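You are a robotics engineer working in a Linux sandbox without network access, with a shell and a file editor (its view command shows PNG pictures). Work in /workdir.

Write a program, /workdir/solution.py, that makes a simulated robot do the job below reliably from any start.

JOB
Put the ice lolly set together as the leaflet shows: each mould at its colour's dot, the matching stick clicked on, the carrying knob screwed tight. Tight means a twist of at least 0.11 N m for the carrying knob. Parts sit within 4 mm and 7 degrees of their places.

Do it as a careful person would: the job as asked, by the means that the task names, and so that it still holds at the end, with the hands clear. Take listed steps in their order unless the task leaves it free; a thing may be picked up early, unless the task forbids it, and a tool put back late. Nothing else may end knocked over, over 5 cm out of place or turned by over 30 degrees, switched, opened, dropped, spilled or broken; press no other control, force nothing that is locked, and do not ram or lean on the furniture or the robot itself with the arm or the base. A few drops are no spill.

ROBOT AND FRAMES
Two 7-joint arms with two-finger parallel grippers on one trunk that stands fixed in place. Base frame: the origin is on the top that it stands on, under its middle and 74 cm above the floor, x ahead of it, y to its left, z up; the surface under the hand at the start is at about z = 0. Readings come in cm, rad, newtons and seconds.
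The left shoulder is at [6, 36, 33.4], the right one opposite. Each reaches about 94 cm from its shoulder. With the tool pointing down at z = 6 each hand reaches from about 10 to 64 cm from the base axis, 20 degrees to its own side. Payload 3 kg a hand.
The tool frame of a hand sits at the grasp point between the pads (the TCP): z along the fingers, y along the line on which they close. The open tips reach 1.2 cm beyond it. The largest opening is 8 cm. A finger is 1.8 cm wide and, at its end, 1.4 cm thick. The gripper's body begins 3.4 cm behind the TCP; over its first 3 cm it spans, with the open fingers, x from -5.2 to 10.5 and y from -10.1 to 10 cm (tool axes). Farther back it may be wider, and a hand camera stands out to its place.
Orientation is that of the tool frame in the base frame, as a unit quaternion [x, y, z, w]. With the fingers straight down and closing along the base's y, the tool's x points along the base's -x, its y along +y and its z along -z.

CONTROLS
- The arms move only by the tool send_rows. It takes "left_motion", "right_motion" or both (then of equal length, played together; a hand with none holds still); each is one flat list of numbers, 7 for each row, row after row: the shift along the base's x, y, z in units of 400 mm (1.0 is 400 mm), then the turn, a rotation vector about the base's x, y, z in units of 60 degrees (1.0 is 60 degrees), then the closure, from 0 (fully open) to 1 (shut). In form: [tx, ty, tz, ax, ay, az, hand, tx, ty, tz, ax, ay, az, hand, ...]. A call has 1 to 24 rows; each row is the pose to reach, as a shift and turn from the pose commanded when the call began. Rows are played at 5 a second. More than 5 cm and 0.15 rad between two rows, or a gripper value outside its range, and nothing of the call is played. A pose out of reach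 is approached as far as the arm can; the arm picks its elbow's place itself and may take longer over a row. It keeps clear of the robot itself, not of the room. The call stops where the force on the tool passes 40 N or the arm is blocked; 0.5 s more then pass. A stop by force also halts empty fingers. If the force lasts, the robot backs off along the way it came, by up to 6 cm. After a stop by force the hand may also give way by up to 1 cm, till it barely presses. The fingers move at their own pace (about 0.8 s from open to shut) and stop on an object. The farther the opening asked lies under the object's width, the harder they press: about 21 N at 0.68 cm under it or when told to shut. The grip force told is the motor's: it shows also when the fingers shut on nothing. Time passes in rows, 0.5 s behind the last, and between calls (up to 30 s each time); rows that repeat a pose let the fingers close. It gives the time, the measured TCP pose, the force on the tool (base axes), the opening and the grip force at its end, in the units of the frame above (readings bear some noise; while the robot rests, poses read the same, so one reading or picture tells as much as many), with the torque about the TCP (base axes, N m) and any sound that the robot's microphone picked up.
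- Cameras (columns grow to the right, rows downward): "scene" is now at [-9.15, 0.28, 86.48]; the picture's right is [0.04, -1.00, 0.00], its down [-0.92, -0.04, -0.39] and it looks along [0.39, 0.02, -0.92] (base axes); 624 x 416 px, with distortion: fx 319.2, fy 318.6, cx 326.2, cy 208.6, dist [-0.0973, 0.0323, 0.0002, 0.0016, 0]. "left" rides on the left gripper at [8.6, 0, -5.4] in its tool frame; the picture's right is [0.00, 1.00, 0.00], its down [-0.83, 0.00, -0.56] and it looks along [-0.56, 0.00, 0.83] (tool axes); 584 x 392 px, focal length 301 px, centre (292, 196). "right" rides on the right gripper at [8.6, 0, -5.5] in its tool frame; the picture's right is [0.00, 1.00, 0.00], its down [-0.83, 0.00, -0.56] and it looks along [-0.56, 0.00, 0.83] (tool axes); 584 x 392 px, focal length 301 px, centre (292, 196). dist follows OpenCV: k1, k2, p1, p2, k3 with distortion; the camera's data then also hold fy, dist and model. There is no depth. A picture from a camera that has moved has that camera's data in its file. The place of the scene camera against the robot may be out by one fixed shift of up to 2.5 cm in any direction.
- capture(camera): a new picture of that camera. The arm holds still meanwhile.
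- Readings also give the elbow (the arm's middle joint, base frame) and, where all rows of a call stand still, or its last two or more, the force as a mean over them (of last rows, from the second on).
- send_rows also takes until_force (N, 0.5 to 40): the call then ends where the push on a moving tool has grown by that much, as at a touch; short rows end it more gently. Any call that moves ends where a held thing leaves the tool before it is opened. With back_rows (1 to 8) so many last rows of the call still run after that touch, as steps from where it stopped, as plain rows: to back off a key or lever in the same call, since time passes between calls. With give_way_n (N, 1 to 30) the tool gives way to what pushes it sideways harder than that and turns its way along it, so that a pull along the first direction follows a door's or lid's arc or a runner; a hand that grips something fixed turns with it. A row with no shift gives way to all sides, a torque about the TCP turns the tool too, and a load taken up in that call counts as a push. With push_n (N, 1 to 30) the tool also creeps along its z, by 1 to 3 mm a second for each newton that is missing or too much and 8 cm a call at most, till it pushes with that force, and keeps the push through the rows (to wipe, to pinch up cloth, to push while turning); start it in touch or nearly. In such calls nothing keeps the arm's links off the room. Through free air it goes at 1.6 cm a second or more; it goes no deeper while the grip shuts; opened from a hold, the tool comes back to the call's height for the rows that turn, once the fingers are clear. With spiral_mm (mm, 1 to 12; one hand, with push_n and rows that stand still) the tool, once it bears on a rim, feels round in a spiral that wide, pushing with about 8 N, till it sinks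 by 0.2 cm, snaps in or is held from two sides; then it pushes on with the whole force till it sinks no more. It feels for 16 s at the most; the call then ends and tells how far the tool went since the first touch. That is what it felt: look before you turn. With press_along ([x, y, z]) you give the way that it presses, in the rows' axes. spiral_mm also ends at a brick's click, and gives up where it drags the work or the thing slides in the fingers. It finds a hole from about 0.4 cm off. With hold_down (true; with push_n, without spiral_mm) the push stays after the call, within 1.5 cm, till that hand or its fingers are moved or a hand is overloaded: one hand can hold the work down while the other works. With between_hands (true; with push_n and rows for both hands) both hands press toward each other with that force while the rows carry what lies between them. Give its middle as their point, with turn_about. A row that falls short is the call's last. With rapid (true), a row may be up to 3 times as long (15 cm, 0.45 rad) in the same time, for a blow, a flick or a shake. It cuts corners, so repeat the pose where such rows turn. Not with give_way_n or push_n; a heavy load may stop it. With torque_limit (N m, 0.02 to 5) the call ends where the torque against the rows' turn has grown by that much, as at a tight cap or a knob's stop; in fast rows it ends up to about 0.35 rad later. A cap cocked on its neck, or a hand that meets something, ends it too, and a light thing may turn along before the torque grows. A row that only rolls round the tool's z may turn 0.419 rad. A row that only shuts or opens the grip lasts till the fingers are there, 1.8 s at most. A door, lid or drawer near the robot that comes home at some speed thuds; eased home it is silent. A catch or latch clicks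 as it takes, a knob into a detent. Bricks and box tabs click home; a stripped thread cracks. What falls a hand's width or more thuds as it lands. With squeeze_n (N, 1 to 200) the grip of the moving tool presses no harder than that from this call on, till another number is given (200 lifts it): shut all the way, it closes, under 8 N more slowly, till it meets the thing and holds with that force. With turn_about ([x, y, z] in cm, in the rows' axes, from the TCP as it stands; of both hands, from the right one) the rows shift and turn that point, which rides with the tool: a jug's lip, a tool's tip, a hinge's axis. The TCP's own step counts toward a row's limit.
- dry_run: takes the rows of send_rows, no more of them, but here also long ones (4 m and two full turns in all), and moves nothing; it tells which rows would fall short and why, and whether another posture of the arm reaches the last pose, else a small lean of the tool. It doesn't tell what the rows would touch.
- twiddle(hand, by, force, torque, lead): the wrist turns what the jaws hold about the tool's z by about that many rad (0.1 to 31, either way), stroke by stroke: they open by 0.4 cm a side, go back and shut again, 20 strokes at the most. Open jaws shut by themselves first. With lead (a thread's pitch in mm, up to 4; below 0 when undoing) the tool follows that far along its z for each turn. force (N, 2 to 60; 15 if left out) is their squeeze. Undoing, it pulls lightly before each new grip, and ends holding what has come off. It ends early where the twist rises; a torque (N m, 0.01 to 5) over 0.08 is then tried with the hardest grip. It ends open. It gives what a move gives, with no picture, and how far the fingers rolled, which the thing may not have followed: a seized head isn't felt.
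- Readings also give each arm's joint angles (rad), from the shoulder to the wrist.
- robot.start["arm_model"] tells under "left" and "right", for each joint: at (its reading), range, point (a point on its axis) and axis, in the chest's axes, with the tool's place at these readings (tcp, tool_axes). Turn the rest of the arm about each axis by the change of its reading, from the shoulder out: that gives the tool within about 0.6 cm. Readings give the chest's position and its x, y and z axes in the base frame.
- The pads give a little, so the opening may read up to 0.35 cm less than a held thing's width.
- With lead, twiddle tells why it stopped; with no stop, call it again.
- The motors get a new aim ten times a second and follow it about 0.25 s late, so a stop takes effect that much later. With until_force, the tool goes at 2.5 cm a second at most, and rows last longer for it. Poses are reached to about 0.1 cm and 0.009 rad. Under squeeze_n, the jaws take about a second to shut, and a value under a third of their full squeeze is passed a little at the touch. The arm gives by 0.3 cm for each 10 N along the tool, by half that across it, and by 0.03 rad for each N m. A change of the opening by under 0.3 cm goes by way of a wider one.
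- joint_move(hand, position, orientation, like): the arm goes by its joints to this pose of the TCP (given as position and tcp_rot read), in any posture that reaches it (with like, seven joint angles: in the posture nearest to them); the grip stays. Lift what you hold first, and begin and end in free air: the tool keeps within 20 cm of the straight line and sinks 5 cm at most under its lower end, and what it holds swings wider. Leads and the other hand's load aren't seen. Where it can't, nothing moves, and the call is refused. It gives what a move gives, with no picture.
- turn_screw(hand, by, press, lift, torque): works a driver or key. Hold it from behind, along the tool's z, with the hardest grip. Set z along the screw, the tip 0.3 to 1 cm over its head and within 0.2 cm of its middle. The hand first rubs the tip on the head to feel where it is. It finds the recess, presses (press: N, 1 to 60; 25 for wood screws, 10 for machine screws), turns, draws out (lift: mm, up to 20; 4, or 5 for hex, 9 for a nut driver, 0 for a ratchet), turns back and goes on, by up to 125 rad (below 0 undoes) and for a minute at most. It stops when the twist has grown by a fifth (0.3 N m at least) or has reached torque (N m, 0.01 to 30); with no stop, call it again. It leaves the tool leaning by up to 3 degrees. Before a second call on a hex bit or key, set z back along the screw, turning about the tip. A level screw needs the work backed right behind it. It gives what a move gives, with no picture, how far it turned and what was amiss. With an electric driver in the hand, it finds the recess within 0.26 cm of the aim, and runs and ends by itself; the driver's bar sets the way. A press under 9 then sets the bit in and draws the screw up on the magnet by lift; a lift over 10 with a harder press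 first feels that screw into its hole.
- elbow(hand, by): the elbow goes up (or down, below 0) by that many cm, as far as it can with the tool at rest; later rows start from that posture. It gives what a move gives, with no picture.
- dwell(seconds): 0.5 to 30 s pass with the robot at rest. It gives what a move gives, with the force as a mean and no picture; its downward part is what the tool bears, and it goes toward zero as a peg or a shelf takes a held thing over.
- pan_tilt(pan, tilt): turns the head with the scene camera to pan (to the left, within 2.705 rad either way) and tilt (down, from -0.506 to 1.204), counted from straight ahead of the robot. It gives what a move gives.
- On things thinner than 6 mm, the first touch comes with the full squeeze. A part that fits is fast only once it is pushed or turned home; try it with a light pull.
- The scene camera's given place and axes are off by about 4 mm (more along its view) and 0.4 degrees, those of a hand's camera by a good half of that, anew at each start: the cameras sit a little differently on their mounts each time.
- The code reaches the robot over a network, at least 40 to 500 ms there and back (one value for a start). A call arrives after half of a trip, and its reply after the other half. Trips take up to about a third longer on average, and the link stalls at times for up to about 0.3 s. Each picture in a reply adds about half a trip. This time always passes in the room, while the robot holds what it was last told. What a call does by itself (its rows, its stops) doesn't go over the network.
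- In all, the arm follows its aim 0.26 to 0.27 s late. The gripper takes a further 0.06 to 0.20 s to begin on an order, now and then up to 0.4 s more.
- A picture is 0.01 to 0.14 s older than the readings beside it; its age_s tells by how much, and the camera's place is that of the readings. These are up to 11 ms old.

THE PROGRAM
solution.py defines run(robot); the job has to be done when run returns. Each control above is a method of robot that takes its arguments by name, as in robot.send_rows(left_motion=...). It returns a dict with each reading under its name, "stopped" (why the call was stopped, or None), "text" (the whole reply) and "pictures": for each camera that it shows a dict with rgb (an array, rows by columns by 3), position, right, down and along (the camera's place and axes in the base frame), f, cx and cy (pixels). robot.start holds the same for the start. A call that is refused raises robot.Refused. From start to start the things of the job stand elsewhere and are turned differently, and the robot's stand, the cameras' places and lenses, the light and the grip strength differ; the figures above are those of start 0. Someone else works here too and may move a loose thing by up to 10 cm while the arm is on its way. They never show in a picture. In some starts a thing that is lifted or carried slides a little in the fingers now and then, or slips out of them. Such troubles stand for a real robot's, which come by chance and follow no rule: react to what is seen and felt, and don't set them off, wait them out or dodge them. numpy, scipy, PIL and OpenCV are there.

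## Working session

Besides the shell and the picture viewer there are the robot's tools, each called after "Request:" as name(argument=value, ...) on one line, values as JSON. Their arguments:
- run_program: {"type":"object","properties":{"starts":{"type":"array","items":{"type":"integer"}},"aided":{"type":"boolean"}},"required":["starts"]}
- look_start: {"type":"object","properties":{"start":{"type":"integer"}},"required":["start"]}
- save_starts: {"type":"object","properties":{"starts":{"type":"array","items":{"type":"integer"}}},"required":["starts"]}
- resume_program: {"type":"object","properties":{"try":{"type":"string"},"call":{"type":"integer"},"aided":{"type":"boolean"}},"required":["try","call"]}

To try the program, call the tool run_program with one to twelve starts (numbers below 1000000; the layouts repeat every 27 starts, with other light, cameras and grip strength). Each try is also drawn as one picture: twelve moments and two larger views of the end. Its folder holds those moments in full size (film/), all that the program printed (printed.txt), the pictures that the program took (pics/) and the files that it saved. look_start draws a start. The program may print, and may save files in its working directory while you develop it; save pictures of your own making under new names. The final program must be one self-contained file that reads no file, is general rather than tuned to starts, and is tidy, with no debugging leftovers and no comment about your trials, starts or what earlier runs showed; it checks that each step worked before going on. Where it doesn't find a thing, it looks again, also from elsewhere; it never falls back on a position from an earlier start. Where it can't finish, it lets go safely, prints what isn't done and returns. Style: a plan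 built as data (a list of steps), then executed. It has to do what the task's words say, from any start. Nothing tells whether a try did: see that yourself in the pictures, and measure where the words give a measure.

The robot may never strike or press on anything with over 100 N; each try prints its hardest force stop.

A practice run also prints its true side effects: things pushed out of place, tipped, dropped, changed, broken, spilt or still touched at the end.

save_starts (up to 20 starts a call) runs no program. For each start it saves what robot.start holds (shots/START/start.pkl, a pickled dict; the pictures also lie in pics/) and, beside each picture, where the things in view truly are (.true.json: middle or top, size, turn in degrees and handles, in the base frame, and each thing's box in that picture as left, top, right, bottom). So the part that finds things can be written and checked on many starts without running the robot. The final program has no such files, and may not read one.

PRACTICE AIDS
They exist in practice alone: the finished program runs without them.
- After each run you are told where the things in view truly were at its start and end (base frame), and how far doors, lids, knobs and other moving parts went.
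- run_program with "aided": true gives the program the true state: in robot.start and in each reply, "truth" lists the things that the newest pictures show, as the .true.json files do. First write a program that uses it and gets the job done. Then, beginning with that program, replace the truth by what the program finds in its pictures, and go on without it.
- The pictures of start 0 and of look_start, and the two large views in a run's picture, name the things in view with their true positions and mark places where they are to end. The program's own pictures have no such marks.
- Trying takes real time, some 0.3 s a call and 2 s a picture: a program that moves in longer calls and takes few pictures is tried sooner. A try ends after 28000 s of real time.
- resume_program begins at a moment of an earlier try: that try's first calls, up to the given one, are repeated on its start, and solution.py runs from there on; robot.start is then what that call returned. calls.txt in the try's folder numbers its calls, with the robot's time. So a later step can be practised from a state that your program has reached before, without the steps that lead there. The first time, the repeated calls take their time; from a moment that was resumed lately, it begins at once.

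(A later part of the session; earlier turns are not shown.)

```bash
cd /workdir; cat tools/devlog.py; cat tools/rl.py; cat tools/cases.py; cat tools/x_mast.py; cat tools/x_trouble.py; ls -la runs/*/log.pkl | awk '{print $5, $9}' | tail -40
```

```text
# ---- development logging (never part of the final program)
import pickle, sys, time, traceback
np.set_printoptions(precision=2, suppress=True, linewidth=200)
_LOG = dict(events=[], pics=[]); _OUT = open('dev.txt', 'w'); _S = dict(truth={}, t=0.0, n=0, w=None)
def _say(*a): print(f"[{_S['n']} {_S['t']:.0f}s]", *a, file=_OUT, flush=True)
def _true(part):
    return _S['truth'].get('carrying knob' if part.name == 'knob' else 'lolly rack' if part.name == 'rack' else part.name.replace(' ', ' lolly '))
def _err(part, T):
    t = _true(part)
    if t is None or T is None: return ''
    yaw = (np.degrees(np.arctan2(T[1, 0], T[0, 0])) - t['yaw'] + 90) % 180 - 90
    return f" ERR {T[:3, 3] - t['centre']} tilt {np.degrees(np.arccos(T[2, 2].clip(-1, 1))):.0f}/{t['tilt']} yaw {yaw:.0f}"
def _state(w):
    s = w.scene
    return dict(parts={n: (p.pose, p.match, p.is_set) for n, p in s.parts.items()}, rack=s.rack.pose, stand=s.stand.pose, block=s.block.pose, leaf=s.leaflet.pose,
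                heaps=(s.heaps.T, s.heaps.half), table=(s.back, s.right, s.left),
                hands={h.name: dict(q=h.q, tool=h.tool, opening=h.opening, held=h.held, load=h.load and h.load.name, release=h.release, off=h.lens.offset, gains=h.lens.gains) for h in w.robot.hands})
class _Link:
    def __init__(s, link): s.link, s.start, s.Refused = link, link.start, link.Refused
    def __getattr__(s, name):
        def call(**k):
            _S['n'] += 1; before = _state(_S['w'])['hands']
            try: r = getattr(s.link, name)(**k)
            except s.link.Refused as e:
                _LOG.setdefault('jm', []).append((False, k.get('hand'), k.get('like'), before)); _say('REFUSED', name, str(e)[:200], k.get('hand'), np.array(k.get('like', [])), 'from', [h.q for h in _S['w'].robot.hands]); raise
            _S['t'] = r.get('time', _S['t'])
            if name == 'capture':
                _S['truth'] = {t['name']: t for t in r.get('truth') or []}
                p = dict(r['pictures'][k['camera']]); p['rgb'] = cv2.imencode('.png', np.asarray(p['rgb']))[1]
                _LOG['pics'].append(dict(n=_S['n'], cam=k['camera'], pic=p, truth=_S['truth'], state=_state(_S['w'])))
                _say('  pic', len(_LOG['pics']) - 1, k['camera'])
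            else:
                h = k.get('hand') or ('left' if 'left_motion' in k else 'right')
                _say('  ', name, h, np.array(r[h + '_position']), 'o', r[h + '_opening'], 'F', r[h + '_wrist_force'], 'Tz', r[h + '_wrist_torque'][2],
                     {a: b for a, b in k.items() if a not in ('hand', 'position', 'like', 'orientation') and 'motion' not in a} or '', (r['stopped'] or '').replace('the force on the tool changed by as much as was asked; the commanded pose now lies on the row\'s line, as far along as the tool got', 'FORCE')[:150],
                     'HEARD ' + str(r['heard']) if r.get('heard') else '', 'SHORT' if any('out of reach' in a for a in r) else '',
                     f"DQ like {np.array(k['like'])} got {np.array(r[h + '_joint angles'])}" if 'like' in k and np.abs(np.array(r[h + '_joint angles']) - k['like']).max() > 0.15 else '')
                _S['last'] = r
                if 'like' in k: _LOG.setdefault('jm', []).append((True, h, k['like'], before))
            return r
        return call
def _wrap(cls, name, show):
    f = getattr(cls, name)
    def g(self, *a, **k):
        t = time.process_time(); r = f(self, *a, **k)
        _say(name, show(self, r, *a, **k), f'({time.process_time() - t:.1f}s)'); return r
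    setattr(cls, name, g)
def _grip(g, sh):
    b = grips_of(sh)[g.number]
    return f"z{b.tool[2, 3]:.1f} w{g.width} p{np.degrees(np.arccos(-b.tool[2, 2].clip(-1, 1))):.0f} s{g.short} k{np.degrees(apart(b.tool, g.tool)[1]):.0f}"
_wrap(Planner, 'pick', lambda s, r, p: (_LOG['events'].append(('pick', p.name, _state(_S['w']))), f'{p.name} cost {r.cost:.1f} {r.hand.name} {_grip(r.grip, p.shape)} q{r.posture} out{r.way_out[0]}' if r.hand else f'{p.name} NONE')[1])
_wrap(Planner, 'passing', lambda s, r, g, o: f'{_grip(r[0], g.load.shape)}')
_wrap(Eyes, 'survey', lambda s, r, o: (_LOG['events'].append(('survey', '', _state(_S['w']))), ' '.join(f'{n[:3]}{n.split()[-1][0]}:{p.match:.2f}' for n, p in s.scene.parts.items()))[1])
_wrap(Eyes, 'refit', lambda s, r, p, v, *a: f'{p.name} {r[1] and round(float(r[1]), 2)} moved {difference(p.pose, r[0])}' + _err(p, r[0]))
_wrap(Eyes, 'inspect', lambda s, r, h, v, **k: f'{h.load.name} {r and round(r, 2)} held {h.held[:3, 3]} z{h.held[:3, 2]}' + _err(h.load, h.tool @ h.held))
_wrap(Eyes, 'find_seat', lambda s, r, h, v, seat: f'{r[:3, 3]}' + (_err(s.scene.parts[h.load.colour + ' mould'], raised(r, -3.1)) if h.load.shape is STICK else _err(s.scene.rack, raised(s.scene.rack.pose, 3.2))))
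_wrap(Eyes, 'sits_right', lambda s, r, p, v: f'{p.name} {r} off {(inverse(s.scene.rack.pose @ p.seat) @ p.pose)[:3, 3]}' + _err(p, p.pose))
_wrap(Eyes, 'confirm', lambda s, r, h, p: f'{p.name}' + _err(p, p.pose))
_wrap(Worker, 'press_on_top', lambda s, r, h, p, f: f'{p.name} z {p.pose[2, 3]:.2f}')
_wrap(Planner, 'clearing', lambda s, r, p, w: f'{p.name} worth {w:.1f} by {r[0]} {[o.name for o in r[1]]}')
_wrap(Worker, 'slide', lambda s, r, h, by: f'{by} {h.name} {h.pose[:3, 3]} yaw {np.degrees(np.arctan2(*h.pose[1::-1, 0])):.0f} home {h.home}')
_wrap(Planner, 'drawing_out', lambda s, r, p: f'{p.name} {r}')
_wrap(Worker, 'put_down', lambda s, r, h: f'{h.name} {h.tool[:3, 3]}')
_route = Space.route
def _route2(self, start, goal, dice, margin, barred):
    t = time.process_time(); r = _route(self, start, goal, dice, margin, barred); t = time.process_time() - t
    if r is None or t > 2:
        _say('route', 'NONE' if r is None else len(r), f'({t:.1f}s)')
        _LOG.setdefault('routes', []).append((_S['n'], r, start, goal, margin, list(barred), 'left' if self.arm.shoulder[1] > 0 else 'right', _state(_S['w'])))
    return r
Space.route = _route2
_rows = Robot.rows
def _rows2(self, hand, poses, **o):
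    r = _rows(self, hand, poses, **o)
    if r: _LOG.setdefault('lags', []).append((_S['n'], difference(hand.tool, poses[-1]), difference(poses[0], poses[-1]), len(poses), hand.q))
    return r
Robot.rows = _rows2
_winit = Worker.__init__
def _init(self, link): _winit(self, link); _S['w'] = self
Worker.__init__ = _init
_print = print
def print(*a, **k):
    _print(*a, **k)
    if 'file' not in k:
        _say('PRINT', *a); e = sys.exc_info()[1]
        if _S['w']: _LOG['events'].append(('print', str(a[0]), _state(_S['w'])))
        if e is not None and not isinstance(e, Trouble): _print('BUG', traceback.format_exc()[-700:])
_run = run
def run(robot):
    _LOG['start'] = {k: v for k, v in robot.start.items() if k != 'pictures'}
    try: _run(_Link(robot))
    except Exception: print(traceback.format_exc()[-900:])
    finally:
        _LOG['events'].append(('end', '', _state(_S['w']))); pickle.dump(_LOG, open('log.pkl', 'wb')); _print(f"calls {_S['n']} pics {len(_LOG['pics'])} cpu {time.process_time():.0f}")
"""Replay loader for runs made with devlog."""
from dev import *
class Link:
    def __init__(s,d): s.start=d
class Run:
    def __init__(s,name):
        s.dir=f'/workdir/runs/{name}' if not name.startswith('/') else name
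        s.start=int(re.search(r'start(\d+)',name).group(1)); s.L=pickle.load(open(s.dir+'/log.pkl','rb'))
        s.d=s.L.get('start') or pickle.load(open(f'/workdir/shots/{s.start%27}/start.pkl','rb')); s.pics=s.L['pics']; s.events=s.L['events']
    def worker(s,st):
        w=Worker(Link(s.d)); sc=w.scene
        sc.rack.pose,sc.stand.pose,sc.leaflet.pose=st['rack'],st['stand'],st['leaf']; sc.heaps=Boxes(*st['heaps']); sc.block.pose=st.get('block'); sc.back,sc.right,sc.left=st['table']
        if st['leaf'] is not None: sc.unseen=Boxes(); sc.outdated=False
        for n,p in sc.parts.items(): p.pose,p.match,p.is_set=st['parts'][n]
        for h in w.robot.hands:
            x=st['hands'][h.name]; h.q,h.tool,h.opening,h.held,h.release=x['q'],x['tool'],x['opening'],x['held'],x['release']; h.aim=h.tool
            h.load=sc.parts[x['load']] if x['load'] else None; h.lens.offset,h.lens.gains=x['off'],x['gains']
        return w
    def view(s,k,w=None,of_load=True):
        """worker at picture k (or the lenses of w), hand, view, truth"""
        P=s.pics[k]; w2=s.worker(P['state']); h=w2.robot.hands[P['cam']=='right']
        p=dict(P['pic']); p['rgb']=cv2.imdecode(p['rgb'],1)
        ld=next((x.load for x in w2.robot.hands if x.load),None) if of_load else None
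        v=View(p,h.tool,(w or w2).robot.hands[P['cam']=='right'].lens,joined(x.outline(ld) for x in w2.robot.hands)); v.k=k
        return w2,h,v,P['truth']
def tname(n): return 'carrying knob' if n=='knob' else 'lolly rack' if n=='rack' else n.replace(' ',' lolly ')
def show_edges(v,edges,T,sc=3,centre=None,size=(500,900)):
    im=cv2.resize(v.rgb[...,::-1].astype(np.uint8),None,fx=sc,fy=sc,interpolation=cv2.INTER_CUBIC)
    for e in edges:
        if e.view is not v: continue
        for (u,x),wt in zip((e.pixels+.5)*sc,e.weights):
            if wt>0.05: cv2.circle(im,(int(u),int(x)),1+int(wt>0.5),(0,0,255),-1)
        for u,x in (v.project(apply(T,e.points))[0]+.5)*sc: cv2.circle(im,(int(u),int(x)),1,(255,0,0),-1)
    u,x=((v.project(np.asarray(T[:3,3] if centre is None else centre))[0])*sc).clip(-1e4,1e4)
    return cv2.warpAffine(im,np.float32([[1,0,size[0]/2-u],[0,1,size[1]/2-x]]),size)
"""States in which a lying part is to be picked, with the earlier parts taken away."""
from rl import *
import testplan
ORDER=[f'{c} {k}' for k in ('mould','stick') for c in ('yellow','orange','red','purple','blue','green')]+['knob']
def layout(s):
    """a worker with the first survey of that layout"""
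    f=f'/workdir/runs/008_start{s}/log.pkl'
    if glob.glob(f[:-7]+'found.pkl'):
        _,sc,R,P=testplan.setup(f); w=Worker(R.link); w.scene=sc; w.robot=R; w.planner=P; w.eyes=Eyes(R); sc.outdated=False
        return w
    for name in sorted(glob.glob(f'/workdir/runs/02[1-9]_start*/log.pkl'),reverse=True):
        if int(re.search(r'start(\d+)',name).group(1))%27==s:
            r=Run(name[:-8]); w=r.worker([e for e in r.events if e[0]=='survey'][0][2]); done=set()
            for e in r.events:
                if e[0]=='pick' and e[1] not in done: done.add(e[1]); w.scene.parts[e[1]].pose=e[2]['parts'][e[1]][0]
            for h in w.robot.hands: h.q=RESTING.copy(); h.tool=h.aim=h.arm.tool(h.q)
            return w
def upto(w,name):
    for n in ORDER[:ORDER.index(name)]:
        p=w.scene.parts[n]; p.pose=w.scene.rack.pose@p.seat; p.is_set=True
    return w.scene.parts[name]
def topview(w,centre,extra=(),R=30,px=520):
    im=np.full((px,px,3),235,np.uint8); k=px/(2*R)
    P=lambda p:np.int32(np.stack([px/2-(p[...,1]-centre[1])*k,px/2-(p[...,0]-centre[0])*k],-1))
    def boxes(B,col,fill=False):
        for c in B.corners():
            h=cv2.convexHull(P(c))
            (cv2.fillConvexPoly(im,h,col) if fill else cv2.polylines(im,[h],True,col,1))
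    sc=w.scene; boxes(sc.furniture()[1:],(90,90,90)); boxes(sc.feet,(0,0,0)); boxes(sc.heaps,(200,0,200)); boxes(w.robot.hands[0].arm.guarded,(180,180,255))
    C=dict(red=(0,0,220),orange=(0,130,255),yellow=(0,210,230),green=(0,170,0),blue=(230,80,0),purple=(170,0,130),white=(255,255,255))
    for p in sc.parts.values():
        if p.pose is not None: boxes(p.solids(),C[p.colour],True)
    for B,col in extra: boxes(B,col)
    return im
_run_mast = run
def run(robot):
    global MAST, PLAN
    if list(robot.start['head pan, tilt']) == [-0.07, 1.075]:
        MAST = MAST + Boxes.spanning((0, 3.6, -3, 3, 11, 30))
        PLAN = PLAN[:3]
    _run_mast(robot)
# ---- development only: exercises the recovery code by corrupting the belief, or by letting go of the load
_T = dict(rng=None, todo=None)
def _troubles():
    if _T['rng'] is None:
        seed = int(abs(_LOG['start']['left_position'][0] * 100 + _LOG['start']['right_position'][1] * 1e4))
        rng = _T['rng'] = np.random.default_rng(seed)
        c = lambda: COLOURS[rng.integers(6)]
        if MODE == 'shove' or (MODE == 'both' and seed % 2):
            _T['todo'] = {('pick', c() + ' mould'), ('pick', c() + ' stick'), ('pick', 'knob'), ('rack', c() + ' mould'), ('rack', c() + ' stick'), ('rack', 'knob')}
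        else:
            _T['todo'] = {('drop', c() + ' mould'), ('drop', c() + ' stick'), ('drop', 'knob')}
        _say('TROUBLES', _T['todo'])
    return _T['todo']
def _shove(centre):
    rng = _T['rng']; a = rng.uniform(0, 6.28); d = rng.uniform(3, 8) * np.array([np.cos(a), np.sin(a), 0])
    _say('INJECT shove', d)
    return shift(centre + d) @ turn(2, rng.uniform(-0.2, 0.2)) @ shift(-centre)
_pick_up = Worker.plan_pick
def _plan_pick(self, part):
    s = self.scene
    if ('pick', part.name) in _troubles():
        self.eyes.locate(part); _T['todo'].remove(('pick', part.name))
        group = [part]
        if part in s.riders(s.stand): group = [s.stand] + s.riders(s.stand)
        elif part.shape is MOULD and part.is_in_holder() and s.block.pose is not None:
            group = [s.block] + [p for p in s.parts.values() if p.pose is not None and not p.is_set and p.is_in_holder() and length(p.pose[:2, 3] - s.block.pose[:2, 3]) < 14]
        M = _shove(group[0].pose[:3, 3])
        for t in group: t.pose = M @ t.pose
        return self.planner.pick(part)
    return _pick_up(self, part)
Worker.plan_pick = _plan_pick
_check = Worker.check_load
def _check_load(self, hand, views=None):
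    _check(self, hand, views)
    if ('rack', hand.load.name) in _troubles():
        _T['todo'].remove(('rack', hand.load.name)); s = self.scene
        s.move_rack(_shove(s.rack.pose[:3, 3]) @ s.rack.pose)
Worker.check_load = _check_load
_swing = Robot.swing
def _swing2(self, hand, q, tool, halvings=3):
    if hand.load and ('drop', hand.load.name) in _troubles() and _T['rng'].random() < 0.5:
        _T['todo'].remove(('drop', hand.load.name)); _say('INJECT drop', hand.load.name, hand.tool[:3, 3])
        o = hand.opening; load, hand.load = hand.load, None
        self.jaws(hand, min(o + 2, 8)); hand.load = load; self.jaws(hand, 0)
    return _swing(self, hand, q, tool, halvings)
Robot.swing = _swing2
MODE = 'both'
25218096 runs/022_start25/log.pkl
29791418 runs/022_start7/log.pkl
5245461 runs/023_start1/log.pkl
5133854 runs/023_start20/log.pkl
5177011 runs/024_start17/log.pkl
34796304 runs/025_start1/log.pkl
38883388 runs/025_start13/log.pkl
32215076 runs/025_start17/log.pkl
35063780 runs/025_start20/log.pkl
25396999 runs/025_start22/log.pkl
23960358 runs/025_start26/log.pkl
24502639 runs/025_start8/log.pkl
27301147 runs/025_start9/log.pkl
28044215 runs/027_start540/log.pkl
23999473 runs/027_start542/log.pkl
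32199692 runs/027_start543/log.pkl
24125515 runs/027_start544/log.pkl
39594735 runs/027_start546/log.pkl
24804098 runs/027_start547/log.pkl
32207656 runs/027_start554/log.pkl
19901972 runs/027_start555/log.pkl
29991920 runs/027_start563/log.pkl
24028800 runs/027_start564/log.pkl
39449945 runs/028_start604/log.pkl
39514803 runs/028_start606/log.pkl
30218324 runs/028_start608/log.pkl
26941335 runs/028_start609/log.pkl
318185 runs/029_start608/log.pkl
10780061 runs/030_start0/log.pkl
13782153 runs/030_start4/log.pkl
10701929 runs/030_start608/log.pkl
16148744 runs/031_start15/log.pkl
24832689 runs/031_start4/log.pkl
9157833 runs/034_start1/log.pkl
31575521 runs/034_start1000/log.pkl
24163763 runs/034_start1001/log.pkl
24430362 runs/034_start1007/log.pkl
22199553 runs/034_start1009/log.pkl
29546806 runs/034_start1011/log.pkl
35433296 runs/034_start1012/log.pkl
```

```bash
cd /workdir; grep -h "inspect" runs/02[578]*/dev.txt runs/03*/dev.txt 2>/dev/null | wc -l; grep "inspect .* None" runs/02[578]*/dev.txt runs/03*/dev.txt | cut -c6-200 | head -50; grep -h PRINT runs/02[57]*/dev.txt runs/03[14]*/dev.txt | sed 's/.*PRINT //; s/\(red\|orange\|yellow\|green\|blue\|purple\)/C/g' | sort | uniq -c | sort -rn
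```

```text
1316
025_start1/dev.txt:[255 542s] inspect yellow stick None held [-1.98  0.   -0.5 ] z[-0.97  0.   -0.26] ERR [ 0.09  0.06 -0.07] tilt 119/119 yaw -1 (0.1s)
025_start1/dev.txt:[296 626s] inspect orange stick None held [-1.71 -0.   -0.06] z[-0.86 -0.   -0.5 ] ERR [ 0.05  0.07 -0.07] tilt 119/118 yaw 0 (0.1s)
025_start11/dev.txt:[259 628s] inspect yellow stick None held [-3.39 -0.   -0.02] z[-1. -0. -0.] ERR [-0.03 -0.03 -0.01] tilt 106/106 yaw -1 (0.1s)
025_start11/dev.txt:[621 1472s] inspect green stick None held [-3.26 -0.    0.88] z[-0.97 -0.    0.26] ERR [ 0.11  0.02 -0.03] tilt 106/106 yaw 4 (0.1s)
025_start13/dev.txt:[289 591s] inspect orange stick None held [-1.83  0.   -0.  ] z[-0.97  0.   -0.26] ERR [-0.06  0.01 -0.08] tilt 68/69 yaw 1 (0.1s)
025_start17/dev.txt:[254 550s] inspect red stick None held [-1.92  0.    0.35] z[-0.97  0.   -0.26] ERR [-0.02 -0.12 -0.15] tilt 132/133 yaw -1 (0.1s)
025_start17/dev.txt:[357 756s] inspect blue stick None held [-2.02 -0.   -0.04] z[-1. -0.  0.] ERR [-0.   -0.01 -0.02] tilt 107/106 yaw 1 (0.1s)
025_start19/dev.txt:[394 881s] inspect green stick None held [-1.99 -0.    0.04] z[-1.   -0.   -0.01] ERR [ 0.02 -0.06  0.11] tilt 118/119 yaw -0 (0.1s)
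025_start20/dev.txt:[231 476s] inspect yellow stick None held [-2.01 -0.    0.09] z[-1. -0.  0.] ERR [ 0.06  0.09 -0.1 ] tilt 106/106 yaw 0 (0.1s)
025_start20/dev.txt:[296 596s] inspect red stick None held [-1.79  0.   -0.52] z[-0.87  0.   -0.5 ] ERR [-0.08  0.02  0.06] tilt 64/64 yaw 4 (0.0s)
025_start22/dev.txt:[196 380s] inspect yellow stick None held [-2.09 -0.    0.02] z[-1. -0. -0.] ERR [-0.    0.06 -0.13] tilt 118/120 yaw 0 (0.1s)
025_start26/dev.txt:[300 614s] inspect red stick None held [-1.99 -0.   -0.09] z[-0.97 -0.   -0.26] ERR [ 0.08 -0.2   0.03] tilt 87/88 yaw -0 (0.0s)
025_start8/dev.txt:[244 477s] inspect red stick None held [-1.88  0.   -0.51] z[-0.97  0.   -0.26] ERR [ 0.03  0.06 -0.17] tilt 120/118 yaw -0 (0.1s)
025_start8/dev.txt:[263 553s] inspect red stick None held [-1.88  0.   -0.51] z[-0.97  0.   -0.26] ERR [ 0.05  0.07 -0.08] tilt 75/74 yaw -1 (0.1s)
025_start8/dev.txt:[318 654s] inspect blue stick None held [-1.96 -0.   -0.51] z[-0.97 -0.   -0.26] ERR [ 0.17  0.01 -0.01] tilt 106/106 yaw -2 (0.0s)
025_start9/dev.txt:[256 556s] inspect red stick None held [-3.4  -0.   -0.03] z[-1. -0. -0.] ERR [-0.05 -0.12 -0.23] tilt 109/106 yaw 5 (0.1s)
027_start540/dev.txt:[247 542s] inspect red stick None held [-2.94  0.   -0.85] z[-0.86  0.   -0.5 ] ERR [-0.12  0.14 -0.13] tilt 110/104 yaw -1 (0.1s)
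027_start540/dev.txt:[257 563s] inspect red stick None held [-2.65  0.04 -0.93] z[-0.8  -0.01 -0.6 ] ERR [0.   0.02 0.06] tilt 53/54 yaw 1 (0.1s)
027_start540/dev.txt:[314 681s] inspect purple stick None held [-2.95 -0.    1.61] z[-0.86 -0.    0.5 ] ERR [-0.    0.   -0.04] tilt 119/120 yaw 0 (0.1s)
027_start542/dev.txt:[255 519s] inspect purple stick None held [-2.96  0.    1.73] z[-0.86  0.    0.5 ] ERR [ 0.06 -0.02 -0.02] tilt 107/106 yaw -4 (0.1s)
027_start543/dev.txt:[275 622s] inspect red stick None held [-3.47 -0.   -0.  ] z[-1. -0. -0.] ERR [-0.08 -0.06 -0.14] tilt 105/104 yaw -4 (0.0s)
027_start544/dev.txt:[261 581s] inspect blue stick None held [-1.86  0.    0.54] z[-0.97  0.    0.26] ERR [-0.03  0.06 -0.03] tilt 118/119 yaw -0 (0.1s)
027_start544/dev.txt:[301 658s] inspect green stick None held [-1.92  0.    0.5 ] z[-1.  0. -0.] ERR [ 0.09  0.01 -0.09] tilt 105/106 yaw -2 (0.0s)
027_start546/dev.txt:[205 415s] inspect yellow stick None held [-3.02 -0.    2.11] z[-0.87 -0.    0.5 ] ERR [-1.06  1.48 -0.97] tilt 138/112 yaw -24 (0.1s)
027_start547/dev.txt:[195 396s] inspect orange stick None held [-3.31 -0.   -0.03] z[-1. -0.  0.] ERR [-0.11  0.05 -0.02] tilt 119/120 yaw 0 (0.1s)
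027_start554/dev.txt:[305 681s] inspect purple stick None held [-3.25  0.    0.84] z[-0.97  0.    0.26] ERR [-0.4  -0.19  1.02] tilt 106/126 yaw 3 (0.1s)
027_start555/dev.txt:[257 526s] inspect blue stick None held [-1.92  0.   -0.02] z[-1.  0. -0.] ERR [-0.01 -0.05 -0.06] tilt 98/97 yaw -4 (0.1s)
027_start563/dev.txt:[279 633s] inspect purple stick None held [-2.98 -0.    1.62] z[-0.87 -0.    0.5 ] ERR [ 0.13  0.09 -0.06] tilt 119/120 yaw 0 (0.1s)
027_start563/dev.txt:[386 884s] inspect green stick None held [-2.02 -0.    0.53] z[-0.97 -0.    0.26] ERR [-0.02  0.08 -0.26] tilt 118/118 yaw 0 (0.1s)
027_start564/dev.txt:[179 344s] inspect yellow stick None held [-3.32 -0.   -0.09] z[-1. -0. -0.] ERR [ 0.02 -0.03 -0.06] tilt 106/105 yaw 0 (0.1s)
027_start564/dev.txt:[304 569s] inspect blue stick None held [-1.96 -0.    0.13] z[-0.97 -0.   -0.25] ERR [ 0.05 -0.08  0.03] tilt 106/105 yaw -5 (0.1s)
028_start601/dev.txt:[302 669s] inspect orange stick None held [-3.43 -0.    0.03] z[-1. -0.  0.] ERR [-0.12  0.03 -0.03] tilt 120/119 yaw -0 (0.0s)
028_start602/dev.txt:[348 724s] inspect red stick None held [-1.93  0.   -0.43] z[-0.97  0.   -0.25] ERR [ 0.   -0.05 -0.12] tilt 121/118 yaw -1 (0.1s)
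028_start602/dev.txt:[478 983s] inspect blue stick None held [-1.9  -0.   -0.04] z[-0.97 -0.   -0.26] ERR [-0.02 -0.04 -0.03] tilt 107/106 yaw -0 (0.1s)
028_start603/dev.txt:[300 622s] inspect red stick None held [-1.91 -0.    0.41] z[-1. -0.  0.] ERR [ 0.16  0.05 -0.19] tilt 108/107 yaw 5 (0.1s)
028_start603/dev.txt:[355 738s] inspect red stick None held [-1.91 -0.    0.58] z[-0.97 -0.    0.26] ERR [0.02 0.04 0.07] tilt 107/106 yaw -1 (0.1s)
028_start604/dev.txt:[273 527s] inspect yellow stick None held [-1.92  0.    0.51] z[-0.97  0.    0.25] ERR [ 0.01  0.01 -0.1 ] tilt 118/118 yaw 0 (0.1s)
028_start605/dev.txt:[458 985s] inspect orange stick None held [-3.27 -0.    0.97] z[-0.97 -0.    0.26] ERR [-0.12 -0.08 -0.21] tilt 106/103 yaw -2 (0.1s)
028_start605/dev.txt:[589 1218s] inspect green stick None held [-1.93 -0.    1.04] z[-0.96 -0.    0.27] ERR [ 0.02 -0.02 -0.04] tilt 107/105 yaw 3 (0.1s)
028_start606/dev.txt:[315 672s] inspect purple stick None held [-1.95  0.    1.39] z[-0.97  0.    0.26] ERR [ 0.15 -0.07  0.59] tilt 106/120 yaw -2 (0.1s)
028_start606/dev.txt:[379 798s] inspect green stick None held [-2.95  0.    2.26] z[-0.87  0.    0.5 ] ERR [ 0.02 -0.07 -0.14] tilt 106/106 yaw 9 (0.1s)
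028_start606/dev.txt:[429 898s] inspect green stick None held [-1.72  0.    0.97] z[-0.87  0.    0.5 ] ERR [ 0.02 -0.03  0.01] tilt 107/106 yaw -0 (0.1s)
028_start607/dev.txt:[271 642s] inspect yellow stick None held [-1.96 -0.    0.82] z[-1. -0. -0.] ERR [ 0.13  0.1  -0.05] tilt 104/106 yaw 2 (0.1s)
028_start607/dev.txt:[354 853s] inspect orange stick None held [-2.02  0.    0.89] z[-1.  0. -0.] ERR [-0.18  0.06 -0.1 ] tilt 69/66 yaw -1 (0.0s)
028_start607/dev.txt:[480 1124s] inspect green stick None held [-1.93 -0.    0.57] z[-0.97 -0.    0.26] ERR [ 0.06  0.01 -0.12] tilt 119/120 yaw -0 (0.1s)
028_start609/dev.txt:[337 792s] inspect blue stick None held [-2.07  0.    0.08] z[-1.  0.  0.] ERR [-0.05 -0.03 -0.08] tilt 99/97 yaw -5 (0.1s)
031_start15/dev.txt:[157 373s] inspect blue stick None held [-2.02  0.    0.03] z[-1.  0. -0.] ERR [ 0.1   0.01 -0.16] tilt 97/97 yaw -2 (0.1s)
031_start4/dev.txt:[160 313s] inspect blue stick None held [-1.98  0.    0.46] z[-0.97  0.    0.26] ERR [-0.04 -0.01  0.04] tilt 119/119 yaw 0 (0.1s)
034_start1000/dev.txt:[300 627s] inspect orange stick None held [-1.72 -0.   -0.08] z[-0.87 -0.   -0.5 ] ERR [ 0.09  0.02 -0.14] tilt 119/118 yaw 1 (0.1s)
034_start1001/dev.txt:[254 511s] inspect purple stick None held [-2.98  0.    1.74] z[-0.87  0.    0.5 ] ERR [ 0.08 -0.03 -0.09] tilt 107/107 yaw -4 (1.4s)
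     27 The lolly set is put together.
     23 Trying to set the C mould at its dot: there is no grip that an arm can reach.
     17 Trying to click the C stick on: the C stick is not where it was.
      5 Trying to click the C stick on: no way for the right arm.
      4 Trying to straighten the C stick: there is no grip that an arm can reach.
      4 Trying to click the C stick on: it did not go into its seat.
      2 Trying to click the C stick on: it is not in the fingers as it should be.
      2 Trying to click the C stick on: it did not come away.
      2 The C mould is not seen in its seat.
      1 [np.True_, np.True_, np.True_] {'C lolly stick': (0, [23.0, 8.2, 7.6]), 'C lolly stick': (4, [27.5, 2.5, 7.6]), 'C lolly stick': (0, [22.1, -1.8, 7.7])}
      1 [np.False_, np.True_, np.True_] {'C lolly stick': (0, [32.6, 13.2, 7.6]), 'C lolly stick': (10, [31.5, 6.4, 7.9]), 'C lolly stick': (1, [24.7, 7.3, 7.6])}
      1 [np.False_, np.True_, np.True_] {'C lolly stick': (0, [32.5, 12.9, 7.6]), 'C lolly stick': (13, [30.5, 5.9, 7.6]), 'C lolly stick': (1, [24.5, 7.0, 7.6])}
      1 [np.False_, np.True_, np.True_] {'C lolly stick': (0, [23.0, 8.3, 7.6]), 'C lolly stick': (13, [28.0, 3.0, 7.7]), 'C lolly stick': (0, [22.3, -1.6, 7.7])}
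      1 [np.False_, np.False_, np.True_] {'C lolly stick': (6, [32.5, 12.6, 7.8]), 'C lolly stick': (13, [30.5, 5.9, 7.6]), 'C lolly stick': (1, [24.5, 7.0, 7.6])}
      1 Trying to start the carrying knob on its stud: the knob is not where it was.
      1 Trying to start the carrying knob on its stud: the fingers did not get all the way in.
      1 Trying to start the carrying knob on its stud: it is not in the fingers as it should be.
      1 Trying to start the carrying knob on its stud: it did not go into its seat.
      1 Trying to set the C mould at its dot: the fingers did not get all the way in.
      1 Trying to set the C mould at its dot: it slipped out of the fingers.
      1 Trying to look the set over: the rack is not where it was.
      1 Trying to click the C stick on: there is no grip that an arm can reach.
      1 Trying to click the C stick on: it slipped out of the fingers.
      1 Trying to click the C stick on: it has slid in the fingers.
      1 Not done: set the C mould at its dot; click the C stick on.
```

```bash
cd /workdir; cat src/30_space.py; nproc; free -g
```

```text
# ----------------------------------------------------------------------------
# Finding a way.
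# ----------------------------------------------------------------------------

TRAVEL_MARGIN = 2.0
ELBOW_PLAY = 1.0
RESTING = np.array([0.0, -0.6, 0.0, 1.9, 0.0, 1.6, 0.0])


class Space:
    """What one arm, with the boxes that its tool carries, has to keep clear of."""

    def __init__(self, arm, carried, solids, balls=np.zeros((0, 3))):
        self.arm, self.carried, self.solids, self.balls = arm, carried, solids, balls

    def clearance(self, q):
        """The least distance for each posture; distances to the arm itself count double."""
        if len(q) > 200:
            return np.concatenate([self.clearance(some) for some in batches(q, 200)])
        frames = self.arm.frames(q)
        tool, balls = frames[:, 6], self.arm.balls(frames)
        moving, radius = balls[:, MOVING_BALLS], BALL_RADIUS[MOVING_BALLS, None]
        own = [self.arm.foot.gap(self.carried.at(tool)), self.arm.guarded.gap(GRIPPER_BODY.at(tool), 1.0),
               length(balls[:, FAR_BALLS, None] - balls[:, None, ROOT_BALLS])
               - BALL_RADIUS[FAR_BALLS, None] - BALL_RADIUS[ROOT_BALLS],
               self.carried.distances(apply(inverse(tool), balls[:, INNER_BALLS]))
               - BALL_RADIUS[INNER_BALLS, None]]
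        gaps = [self.solids.distances(moving) - radius - ELBOW_PLAY,
                self.solids.gap(self.carried.at(tool))] + [2 * gap for gap in own]
        if len(self.balls):
            others = BALL_RADIUS[:len(self.balls)]
            gaps += [length(moving[:, :, None] - self.balls) - radius - others - ELBOW_PLAY,
                     self.carried.distances(apply(inverse(tool), self.balls)) - others[:, None]]
        return np.min([gap.reshape(len(q), -1).min(1) for gap in gaps], 0)

    def between(self, a, b):
        """Postures on the straight way from a to b, about 2 cm apart."""
        tools = self.arm.frames(np.linspace(a, b, 5))
        distance, angle = apart(tools[:-1], tools[1:])
        return np.linspace(a, b, 3 + int((distance + 11 * angle).sum(0).max() / 2))

    def retreats(self, q):
        """Postures like q with the tool lifted or drawn back."""
        tool = self.arm.tool(q)
        goals = [raised(backed(tool, back), up) for up, back in ((0, 5), (6, 0), (0, 12), (14, 0), (26, 0))]
        return self.arm.follow(np.tile(q, (len(goals), 1)), np.array(goals), rounds=4)[0]

    def route(self, start, goal, dice, margin, barred):
        """Postures to go through, each on a straight way from the one before, or None.

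        It keeps that margin where it can, and keeps away from the barred postures.
        """
        ends = np.array([start, goal])
        at_ends, end_tools = self.clearance(ends), self.arm.tool(ends)

        def free(q, growth):
            distance, angle = apart(self.arm.tool(q)[:, None], end_tools)
            needed = (at_ends - 0.15 + growth * (distance + 5 * angle)).min(1)
            near_barred = [np.abs(q - other).max(1) < min(0.35, 0.7 * np.abs(other - ends).max(1).min())
                           for other in barred]
            return ((self.clearance(q) > np.minimum(needed, margin))
                    & (self.arm.slack(q) > min(0.05, self.arm.slack(ends).min() - 0.02))
                    & ~np.any(near_barred, 0))

        if free(self.between(start, goal), 0.2).all():
            return [goal]
        ups = np.concatenate([self.retreats(q) for q in (start, goal, ends.mean(0))]
                             + [np.where(np.arange(7) < joints, RESTING, ends) for joints in (4, 6)])
        for count, growth in ((0, 0.2), (60, 0.1)):
            a, b = (ups[dice.integers(len(ups), size=count)] for _ in range(2))
            nodes = np.concatenate([ups, a + (b - a) * dice.random((count, 1)) + 0.3 * dice.normal(size=(count, 7))])
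            way = self.shortest(np.concatenate([ends, nodes[free(nodes, growth)]]), lambda q: free(q, growth).all())
            if way is not None:
                return way
        for growth in (0.05, 0.0):
            way = self.explore(ends, lambda q: free(q, growth), dice)
            if way is not None:
                way = self.straightened([start, *way, goal], lambda q: free(q, growth).all())
                return self.shortest(np.vstack([ends, *way[:-1], ups]), lambda q: free(q, growth).all()) or way
        return None

    def straightened(self, way, passes):
        """A way without its start, and without the postures that can be skipped."""
        if len(way) == 1:
            return []
        k = next(k for k in range(len(way) - 1, 0, -1) if k == 1 or passes(self.between(way[0], way[k])))
        return [way[k]] + self.straightened(way[k:], passes)

    def explore(self, ends, free, dice, tries=400):
        """Grows a tree of postures from each end till the two meet; gives the postures on that way."""
        trees = [[end[None]] for end in ends]

        def grow(tree, target):
            branch = tree[length(np.array([branch[-1] for branch in tree]) - target).argmin()]
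            steps = self.between(branch[-1], target)
            blocked = np.flatnonzero(~free(steps))
            if not len(blocked) or blocked[0] > 2:
                tree.append(np.vstack([branch, steps[blocked[0] - 2] if len(blocked) else target]))
            return tree[-1][-1], not len(blocked)

        for k in range(tries):
            tree, other = trees[k % 2], trees[1 - k % 2]
            size, around = len(tree), tree[dice.integers(len(tree))][-1]
            tip = grow(tree, around + dice.uniform(0.1, 0.7) * dice.normal(size=7))[0]
            if len(tree) > size and grow(other, tip)[1]:
                return np.concatenate([trees[0][-1][1:], trees[1][-1][-2:0:-1]])
        return None

    def shortest(self, nodes, passes, tries=150):
        """The shortest way from the first node to the second; only promising legs are tested."""
        cost = np.abs(nodes[:, None] - nodes).max(-1) + 0.3 * length(nodes[:, None] - nodes) + 0.7
        passed = set()
        for _ in range(tries):
            before = dijkstra(cost, indices=0, return_predecessors=True)[1]
            if before[1] < 0:
                return None
            way = [1]
            while way[0]:
                way.insert(0, before[way[0]])
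            for i, j in zip(way, way[1:]):
                if (i, j) not in passed and not passes(self.between(nodes[i], nodes[j])):
                    cost[i, j] = cost[j, i] = np.inf
                    break
                passed.add((i, j))
            else:
                return list(nodes[way[1:]])
        return None

    def legs(self, a, b):
        """The straight way from a to b, cut into legs on which the tool strays little."""
        path = self.arm.tool(np.linspace(a, b, 15))[:, :3, 3]
        stray = length(path - np.linspace(path[0], path[-1], 15)).max()
        sink = min(path[0, 2], path[-1, 2]) - path[:, 2].min()
        if stray < 15 and sink < 3 and np.abs(b - a).max() < 2.6:
            return [b]
        return self.legs(a, (a + b) / 2) + self.legs((a + b) / 2, b)

    def reach(self, paths):
        """For each path of tool poses: the best posture to end it in, and what that costs."""
        best, costs = np.zeros((len(paths), 7)), np.full(len(paths), np.inf)
        if not len(paths):
            return best, costs
        q, index = self.arm.postures(paths[:, 0])
        order = np.lexsort((self.arm.awkwardness(q), index))
        rank = np.arange(len(order)) - np.searchsorted(index[order], index[order])
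        chosen = order[np.isin(rank, (0, 2, 5, 9, 14, 21))]
        q, index, cost = q[chosen], index[chosen], np.zeros(len(chosen))
        for step in range(paths.shape[1]):
            if len(q):
                q, reached = self.arm.follow(q, paths[index, step], rounds=4 if step else 0)
                gap = self.clearance(q)
                cost = np.maximum(cost, self.arm.awkwardness(q) + 0.5 * np.maximum(2 - gap, 0))
                good = reached & (gap > 0.3) & (self.arm.slack(q) > 0.07)
                q, index, cost = q[good], index[good], cost[good]
        order = np.argsort(-cost)
        best[index[order]], costs[index[order]] = q[order], cost[order]
        return best, costs

    def cheapest(self, q, cost):
        """The number of the cheapest posture with room around it, or None."""
        for some in batches(np.argsort(cost)[:3000], 150):
            free = self.clearance(q[some]) > TRAVEL_MARGIN
            if free.any():
                return some[free.argmax()]
        return None
2
               total        used        free      shared  buff/cache   available
Mem:               3           0           3           0           0           3
Swap:              0           0           0
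```

```bash
cd /workdir; grep -l "slipped" runs/*/printed.txt; for f in $(grep -l "slipped" runs/02[1257]*/dev.txt runs/03*/dev.txt); do echo == $f; grep -B9 "slipped" $f | cut -c1-170; done | head -80
```

```text
runs/027_start546/printed.txt
runs/028_start601/printed.txt
runs/028_start603/printed.txt
runs/028_start604/printed.txt
runs/028_start605/printed.txt
runs/028_start606/printed.txt
runs/028_start607/printed.txt
runs/028_start608/printed.txt
runs/028_start609/printed.txt
runs/034_start1011/printed.txt
== runs/027_start546/dev.txt
[89 175s] inspect red mould 0.77 held [-1.03  0.07  3.48] z[ 0.27  0.   -0.96] ERR [-0.03  0.05 -0.  ] tilt 1/0 yaw -0 (0.3s)
[90 178s]    joint_move right [39.58  0.73 24.13] o 2.5 F [-0.2, 0.5, -1.0] Tz 0.05     
[91 179s]    joint_move right [ 34.63 -14.9   16.08] o 2.5 F [0.1, -0.4, 0.6] Tz 0.02     
[92 179s]   pic 22 right
[92 179s] inspect red mould 0.86 held [-1.03  0.06  3.43] z[ 0.27  0.   -0.96] ERR [ 0.02  0.06 -0.  ] tilt 0/1 yaw 0 (0.1s)
[92 179s] find_seat [ 34.62 -14.85   4.5 ] ERR [-0.12  0.05  0.  ] tilt 0/0 yaw 0 (0.1s)
[93 181s]    send_rows right [ 34.54 -14.91  16.1 ] o 2.5 F [0.5, 0.1, 0.5] Tz -0.01     
[94 183s]    send_rows right [ 34.62 -14.86  13.16] o 2.5 F [0.5, -0.5, 0.5] Tz -0.02 {'until_force': 4.5}    
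[95 186s]    send_rows right [ 34.64 -14.9   11.62] o 0.0 F [-0.1, 1.4, 0.7] Tz 0.0 {'until_force': 2.5} stopped in row 13 (right hand): the held thing left the tool; the
[95 186s] PRINT Trying to set the red mould at its dot: it slipped out of the fingers.
== runs/034_start1011/dev.txt
[315 614s]    joint_move left [ 15.99 -20.8    8.15] o 3.46 F [0.0, -0.6, -0.2] Tz 0.04     
[316 614s]   pic 63 left
[316 614s] refit green stick 0.99 moved [-0.02 -0.13 -0.13 -0.01 -0.01  0.01] ERR [ 0.07 -0.11 -0.11] tilt 106/106 yaw 0 (0.1s)
[316 614s] confirm green stick ERR [0.08 0.02 0.02] tilt 106/106 yaw -0 (0.3s)
[317 616s]    send_rows left [ 16.   -20.88   8.02] o 3.46 F [-0.1, -0.1, 0.7] Tz 0.0     
[318 619s]    send_rows left [ 17.77 -22.38   3.64] o 3.46 F [0.4, 0.2, 0.4] Tz -0.01 {'until_force': 3.0}    
[319 620s]    send_rows left [ 17.77 -22.45   3.9 ] o 1.16 F [-2.4, 1.7, 4.9] Tz -0.04     
[320 621s]    send_rows left [ 17.8  -22.46   3.91] o 1.16 F [-0.1, -1.0, 3.5] Tz -0.06 {'until_force': 10}    
[321 622s]    send_rows left [ 17.94 -22.37   4.57] o 0.03 F [0.0, -0.5, 0.2] Tz 0.02 {'until_force': 10} stopped in row 3 (left hand): the held thing left the tool; the 
[321 622s] PRINT Trying to click the green stick on: it slipped out of the fingers.
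```

```bash
cd /workdir; cat tools/sub.py; cat runs/032*/printed.txt | cut -c1-200 | head -70
```

```text
def sub(path, old, new, count=1):
    s = open(path).read()
    assert s.count(old) >= 1, (path, old[:60])
    assert count != 1 or s.count(old) == 1, (path, old[:60], s.count(old))
    open(path, 'w').write(s.replace(old, new))
def between(path, a, b, new):
    """replace from the start of a up to (not including) b; b=None: to the end"""
    s = open(path).read()
    assert s.count(a) == 1, (path, a, s.count(a))
    i = s.index(a); j = len(s) if b is None else s.index(b, i + 1)
    open(path, 'w').write(s[:i] + new + s[j:])
Trying to set the red mould at its dot: there is no grip that an arm can reach.
Trying to set the red mould at its dot: there is no grip that an arm can reach.
Trying to set the red mould at its dot: there is no grip that an arm can reach.
Trying to set the red mould at its dot: there is no grip that an arm can reach.
Trying to set the red mould at its dot: there is no grip that an arm can reach.
Trying to set the red mould at its dot: there is no grip that an arm can reach.
Trying to set the red mould at its dot: there is no grip that an arm can reach.
Trying to set the red mould at its dot: there is no grip that an arm can reach.
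Trying to set the red mould at its dot: there is no grip that an arm can reach.
Trying to set the red mould at its dot: there is no grip that an arm can reach.
Trying to set the red mould at its dot: there is no grip that an arm can reach.
Trying to set the red mould at its dot: there is no grip that an arm can reach.
Trying to click the yellow stick on: it is not in the fingers as it should be.
Trying to set the red mould at its dot: there is no grip that an arm can reach.
Trying to set the red mould at its dot: there is no grip that an arm can reach.
Trying to set the red mould at its dot: there is no grip that an arm can reach.
Trying to set the red mould at its dot: there is no grip that an arm can reach.
Trying to set the red mould at its dot: there is no grip that an arm can reach.
Trying to set the red mould at its dot: there is no grip that an arm can reach.
Trying to set the red mould at its dot: there is no grip that an arm can reach.
Trying to set the red mould at its dot: there is no grip that an arm can reach.
Trying to set the red mould at its dot: there is no grip that an arm can reach.
Trying to set the red mould at its dot: there is no grip that an arm can reach.
Trying to set the red mould at its dot: there is no grip that an arm can reach.
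Trying to set the red mould at its dot: there is no grip that an arm can reach.
Not done: set the red mould at its dot; click the red stick on.
Trying to start the carrying knob on its stud: the fingers did not get all the way in.
Trying to start the carrying knob on its stud: the fingers did not get all the way in.
Trying to start the carrying knob on its stud: the left arm was stopped on its way.
Trying to start the carrying knob on its stud: the left arm was stopped on its way.
The lolly set is put together.
The lolly set is put together.
The lolly set is put together.
Trying to click the yellow stick on: it is not in the fingers as it should be.
The lolly set is put together.
Trying to click the yellow stick on: the yellow stick is not where it was.
The lolly set is put together.
Trying to click the orange stick on: it is not in the fingers as it should be.
Trying to start the carrying knob on its stud: the knob is not where it was.
The lolly set is put together.
Trying to click the orange stick on: it did not come away.
Trying to click the orange stick on: the orange stick is not where it was.
The lolly set is put together.
The lolly set is put together.
The lolly set is put together.
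```

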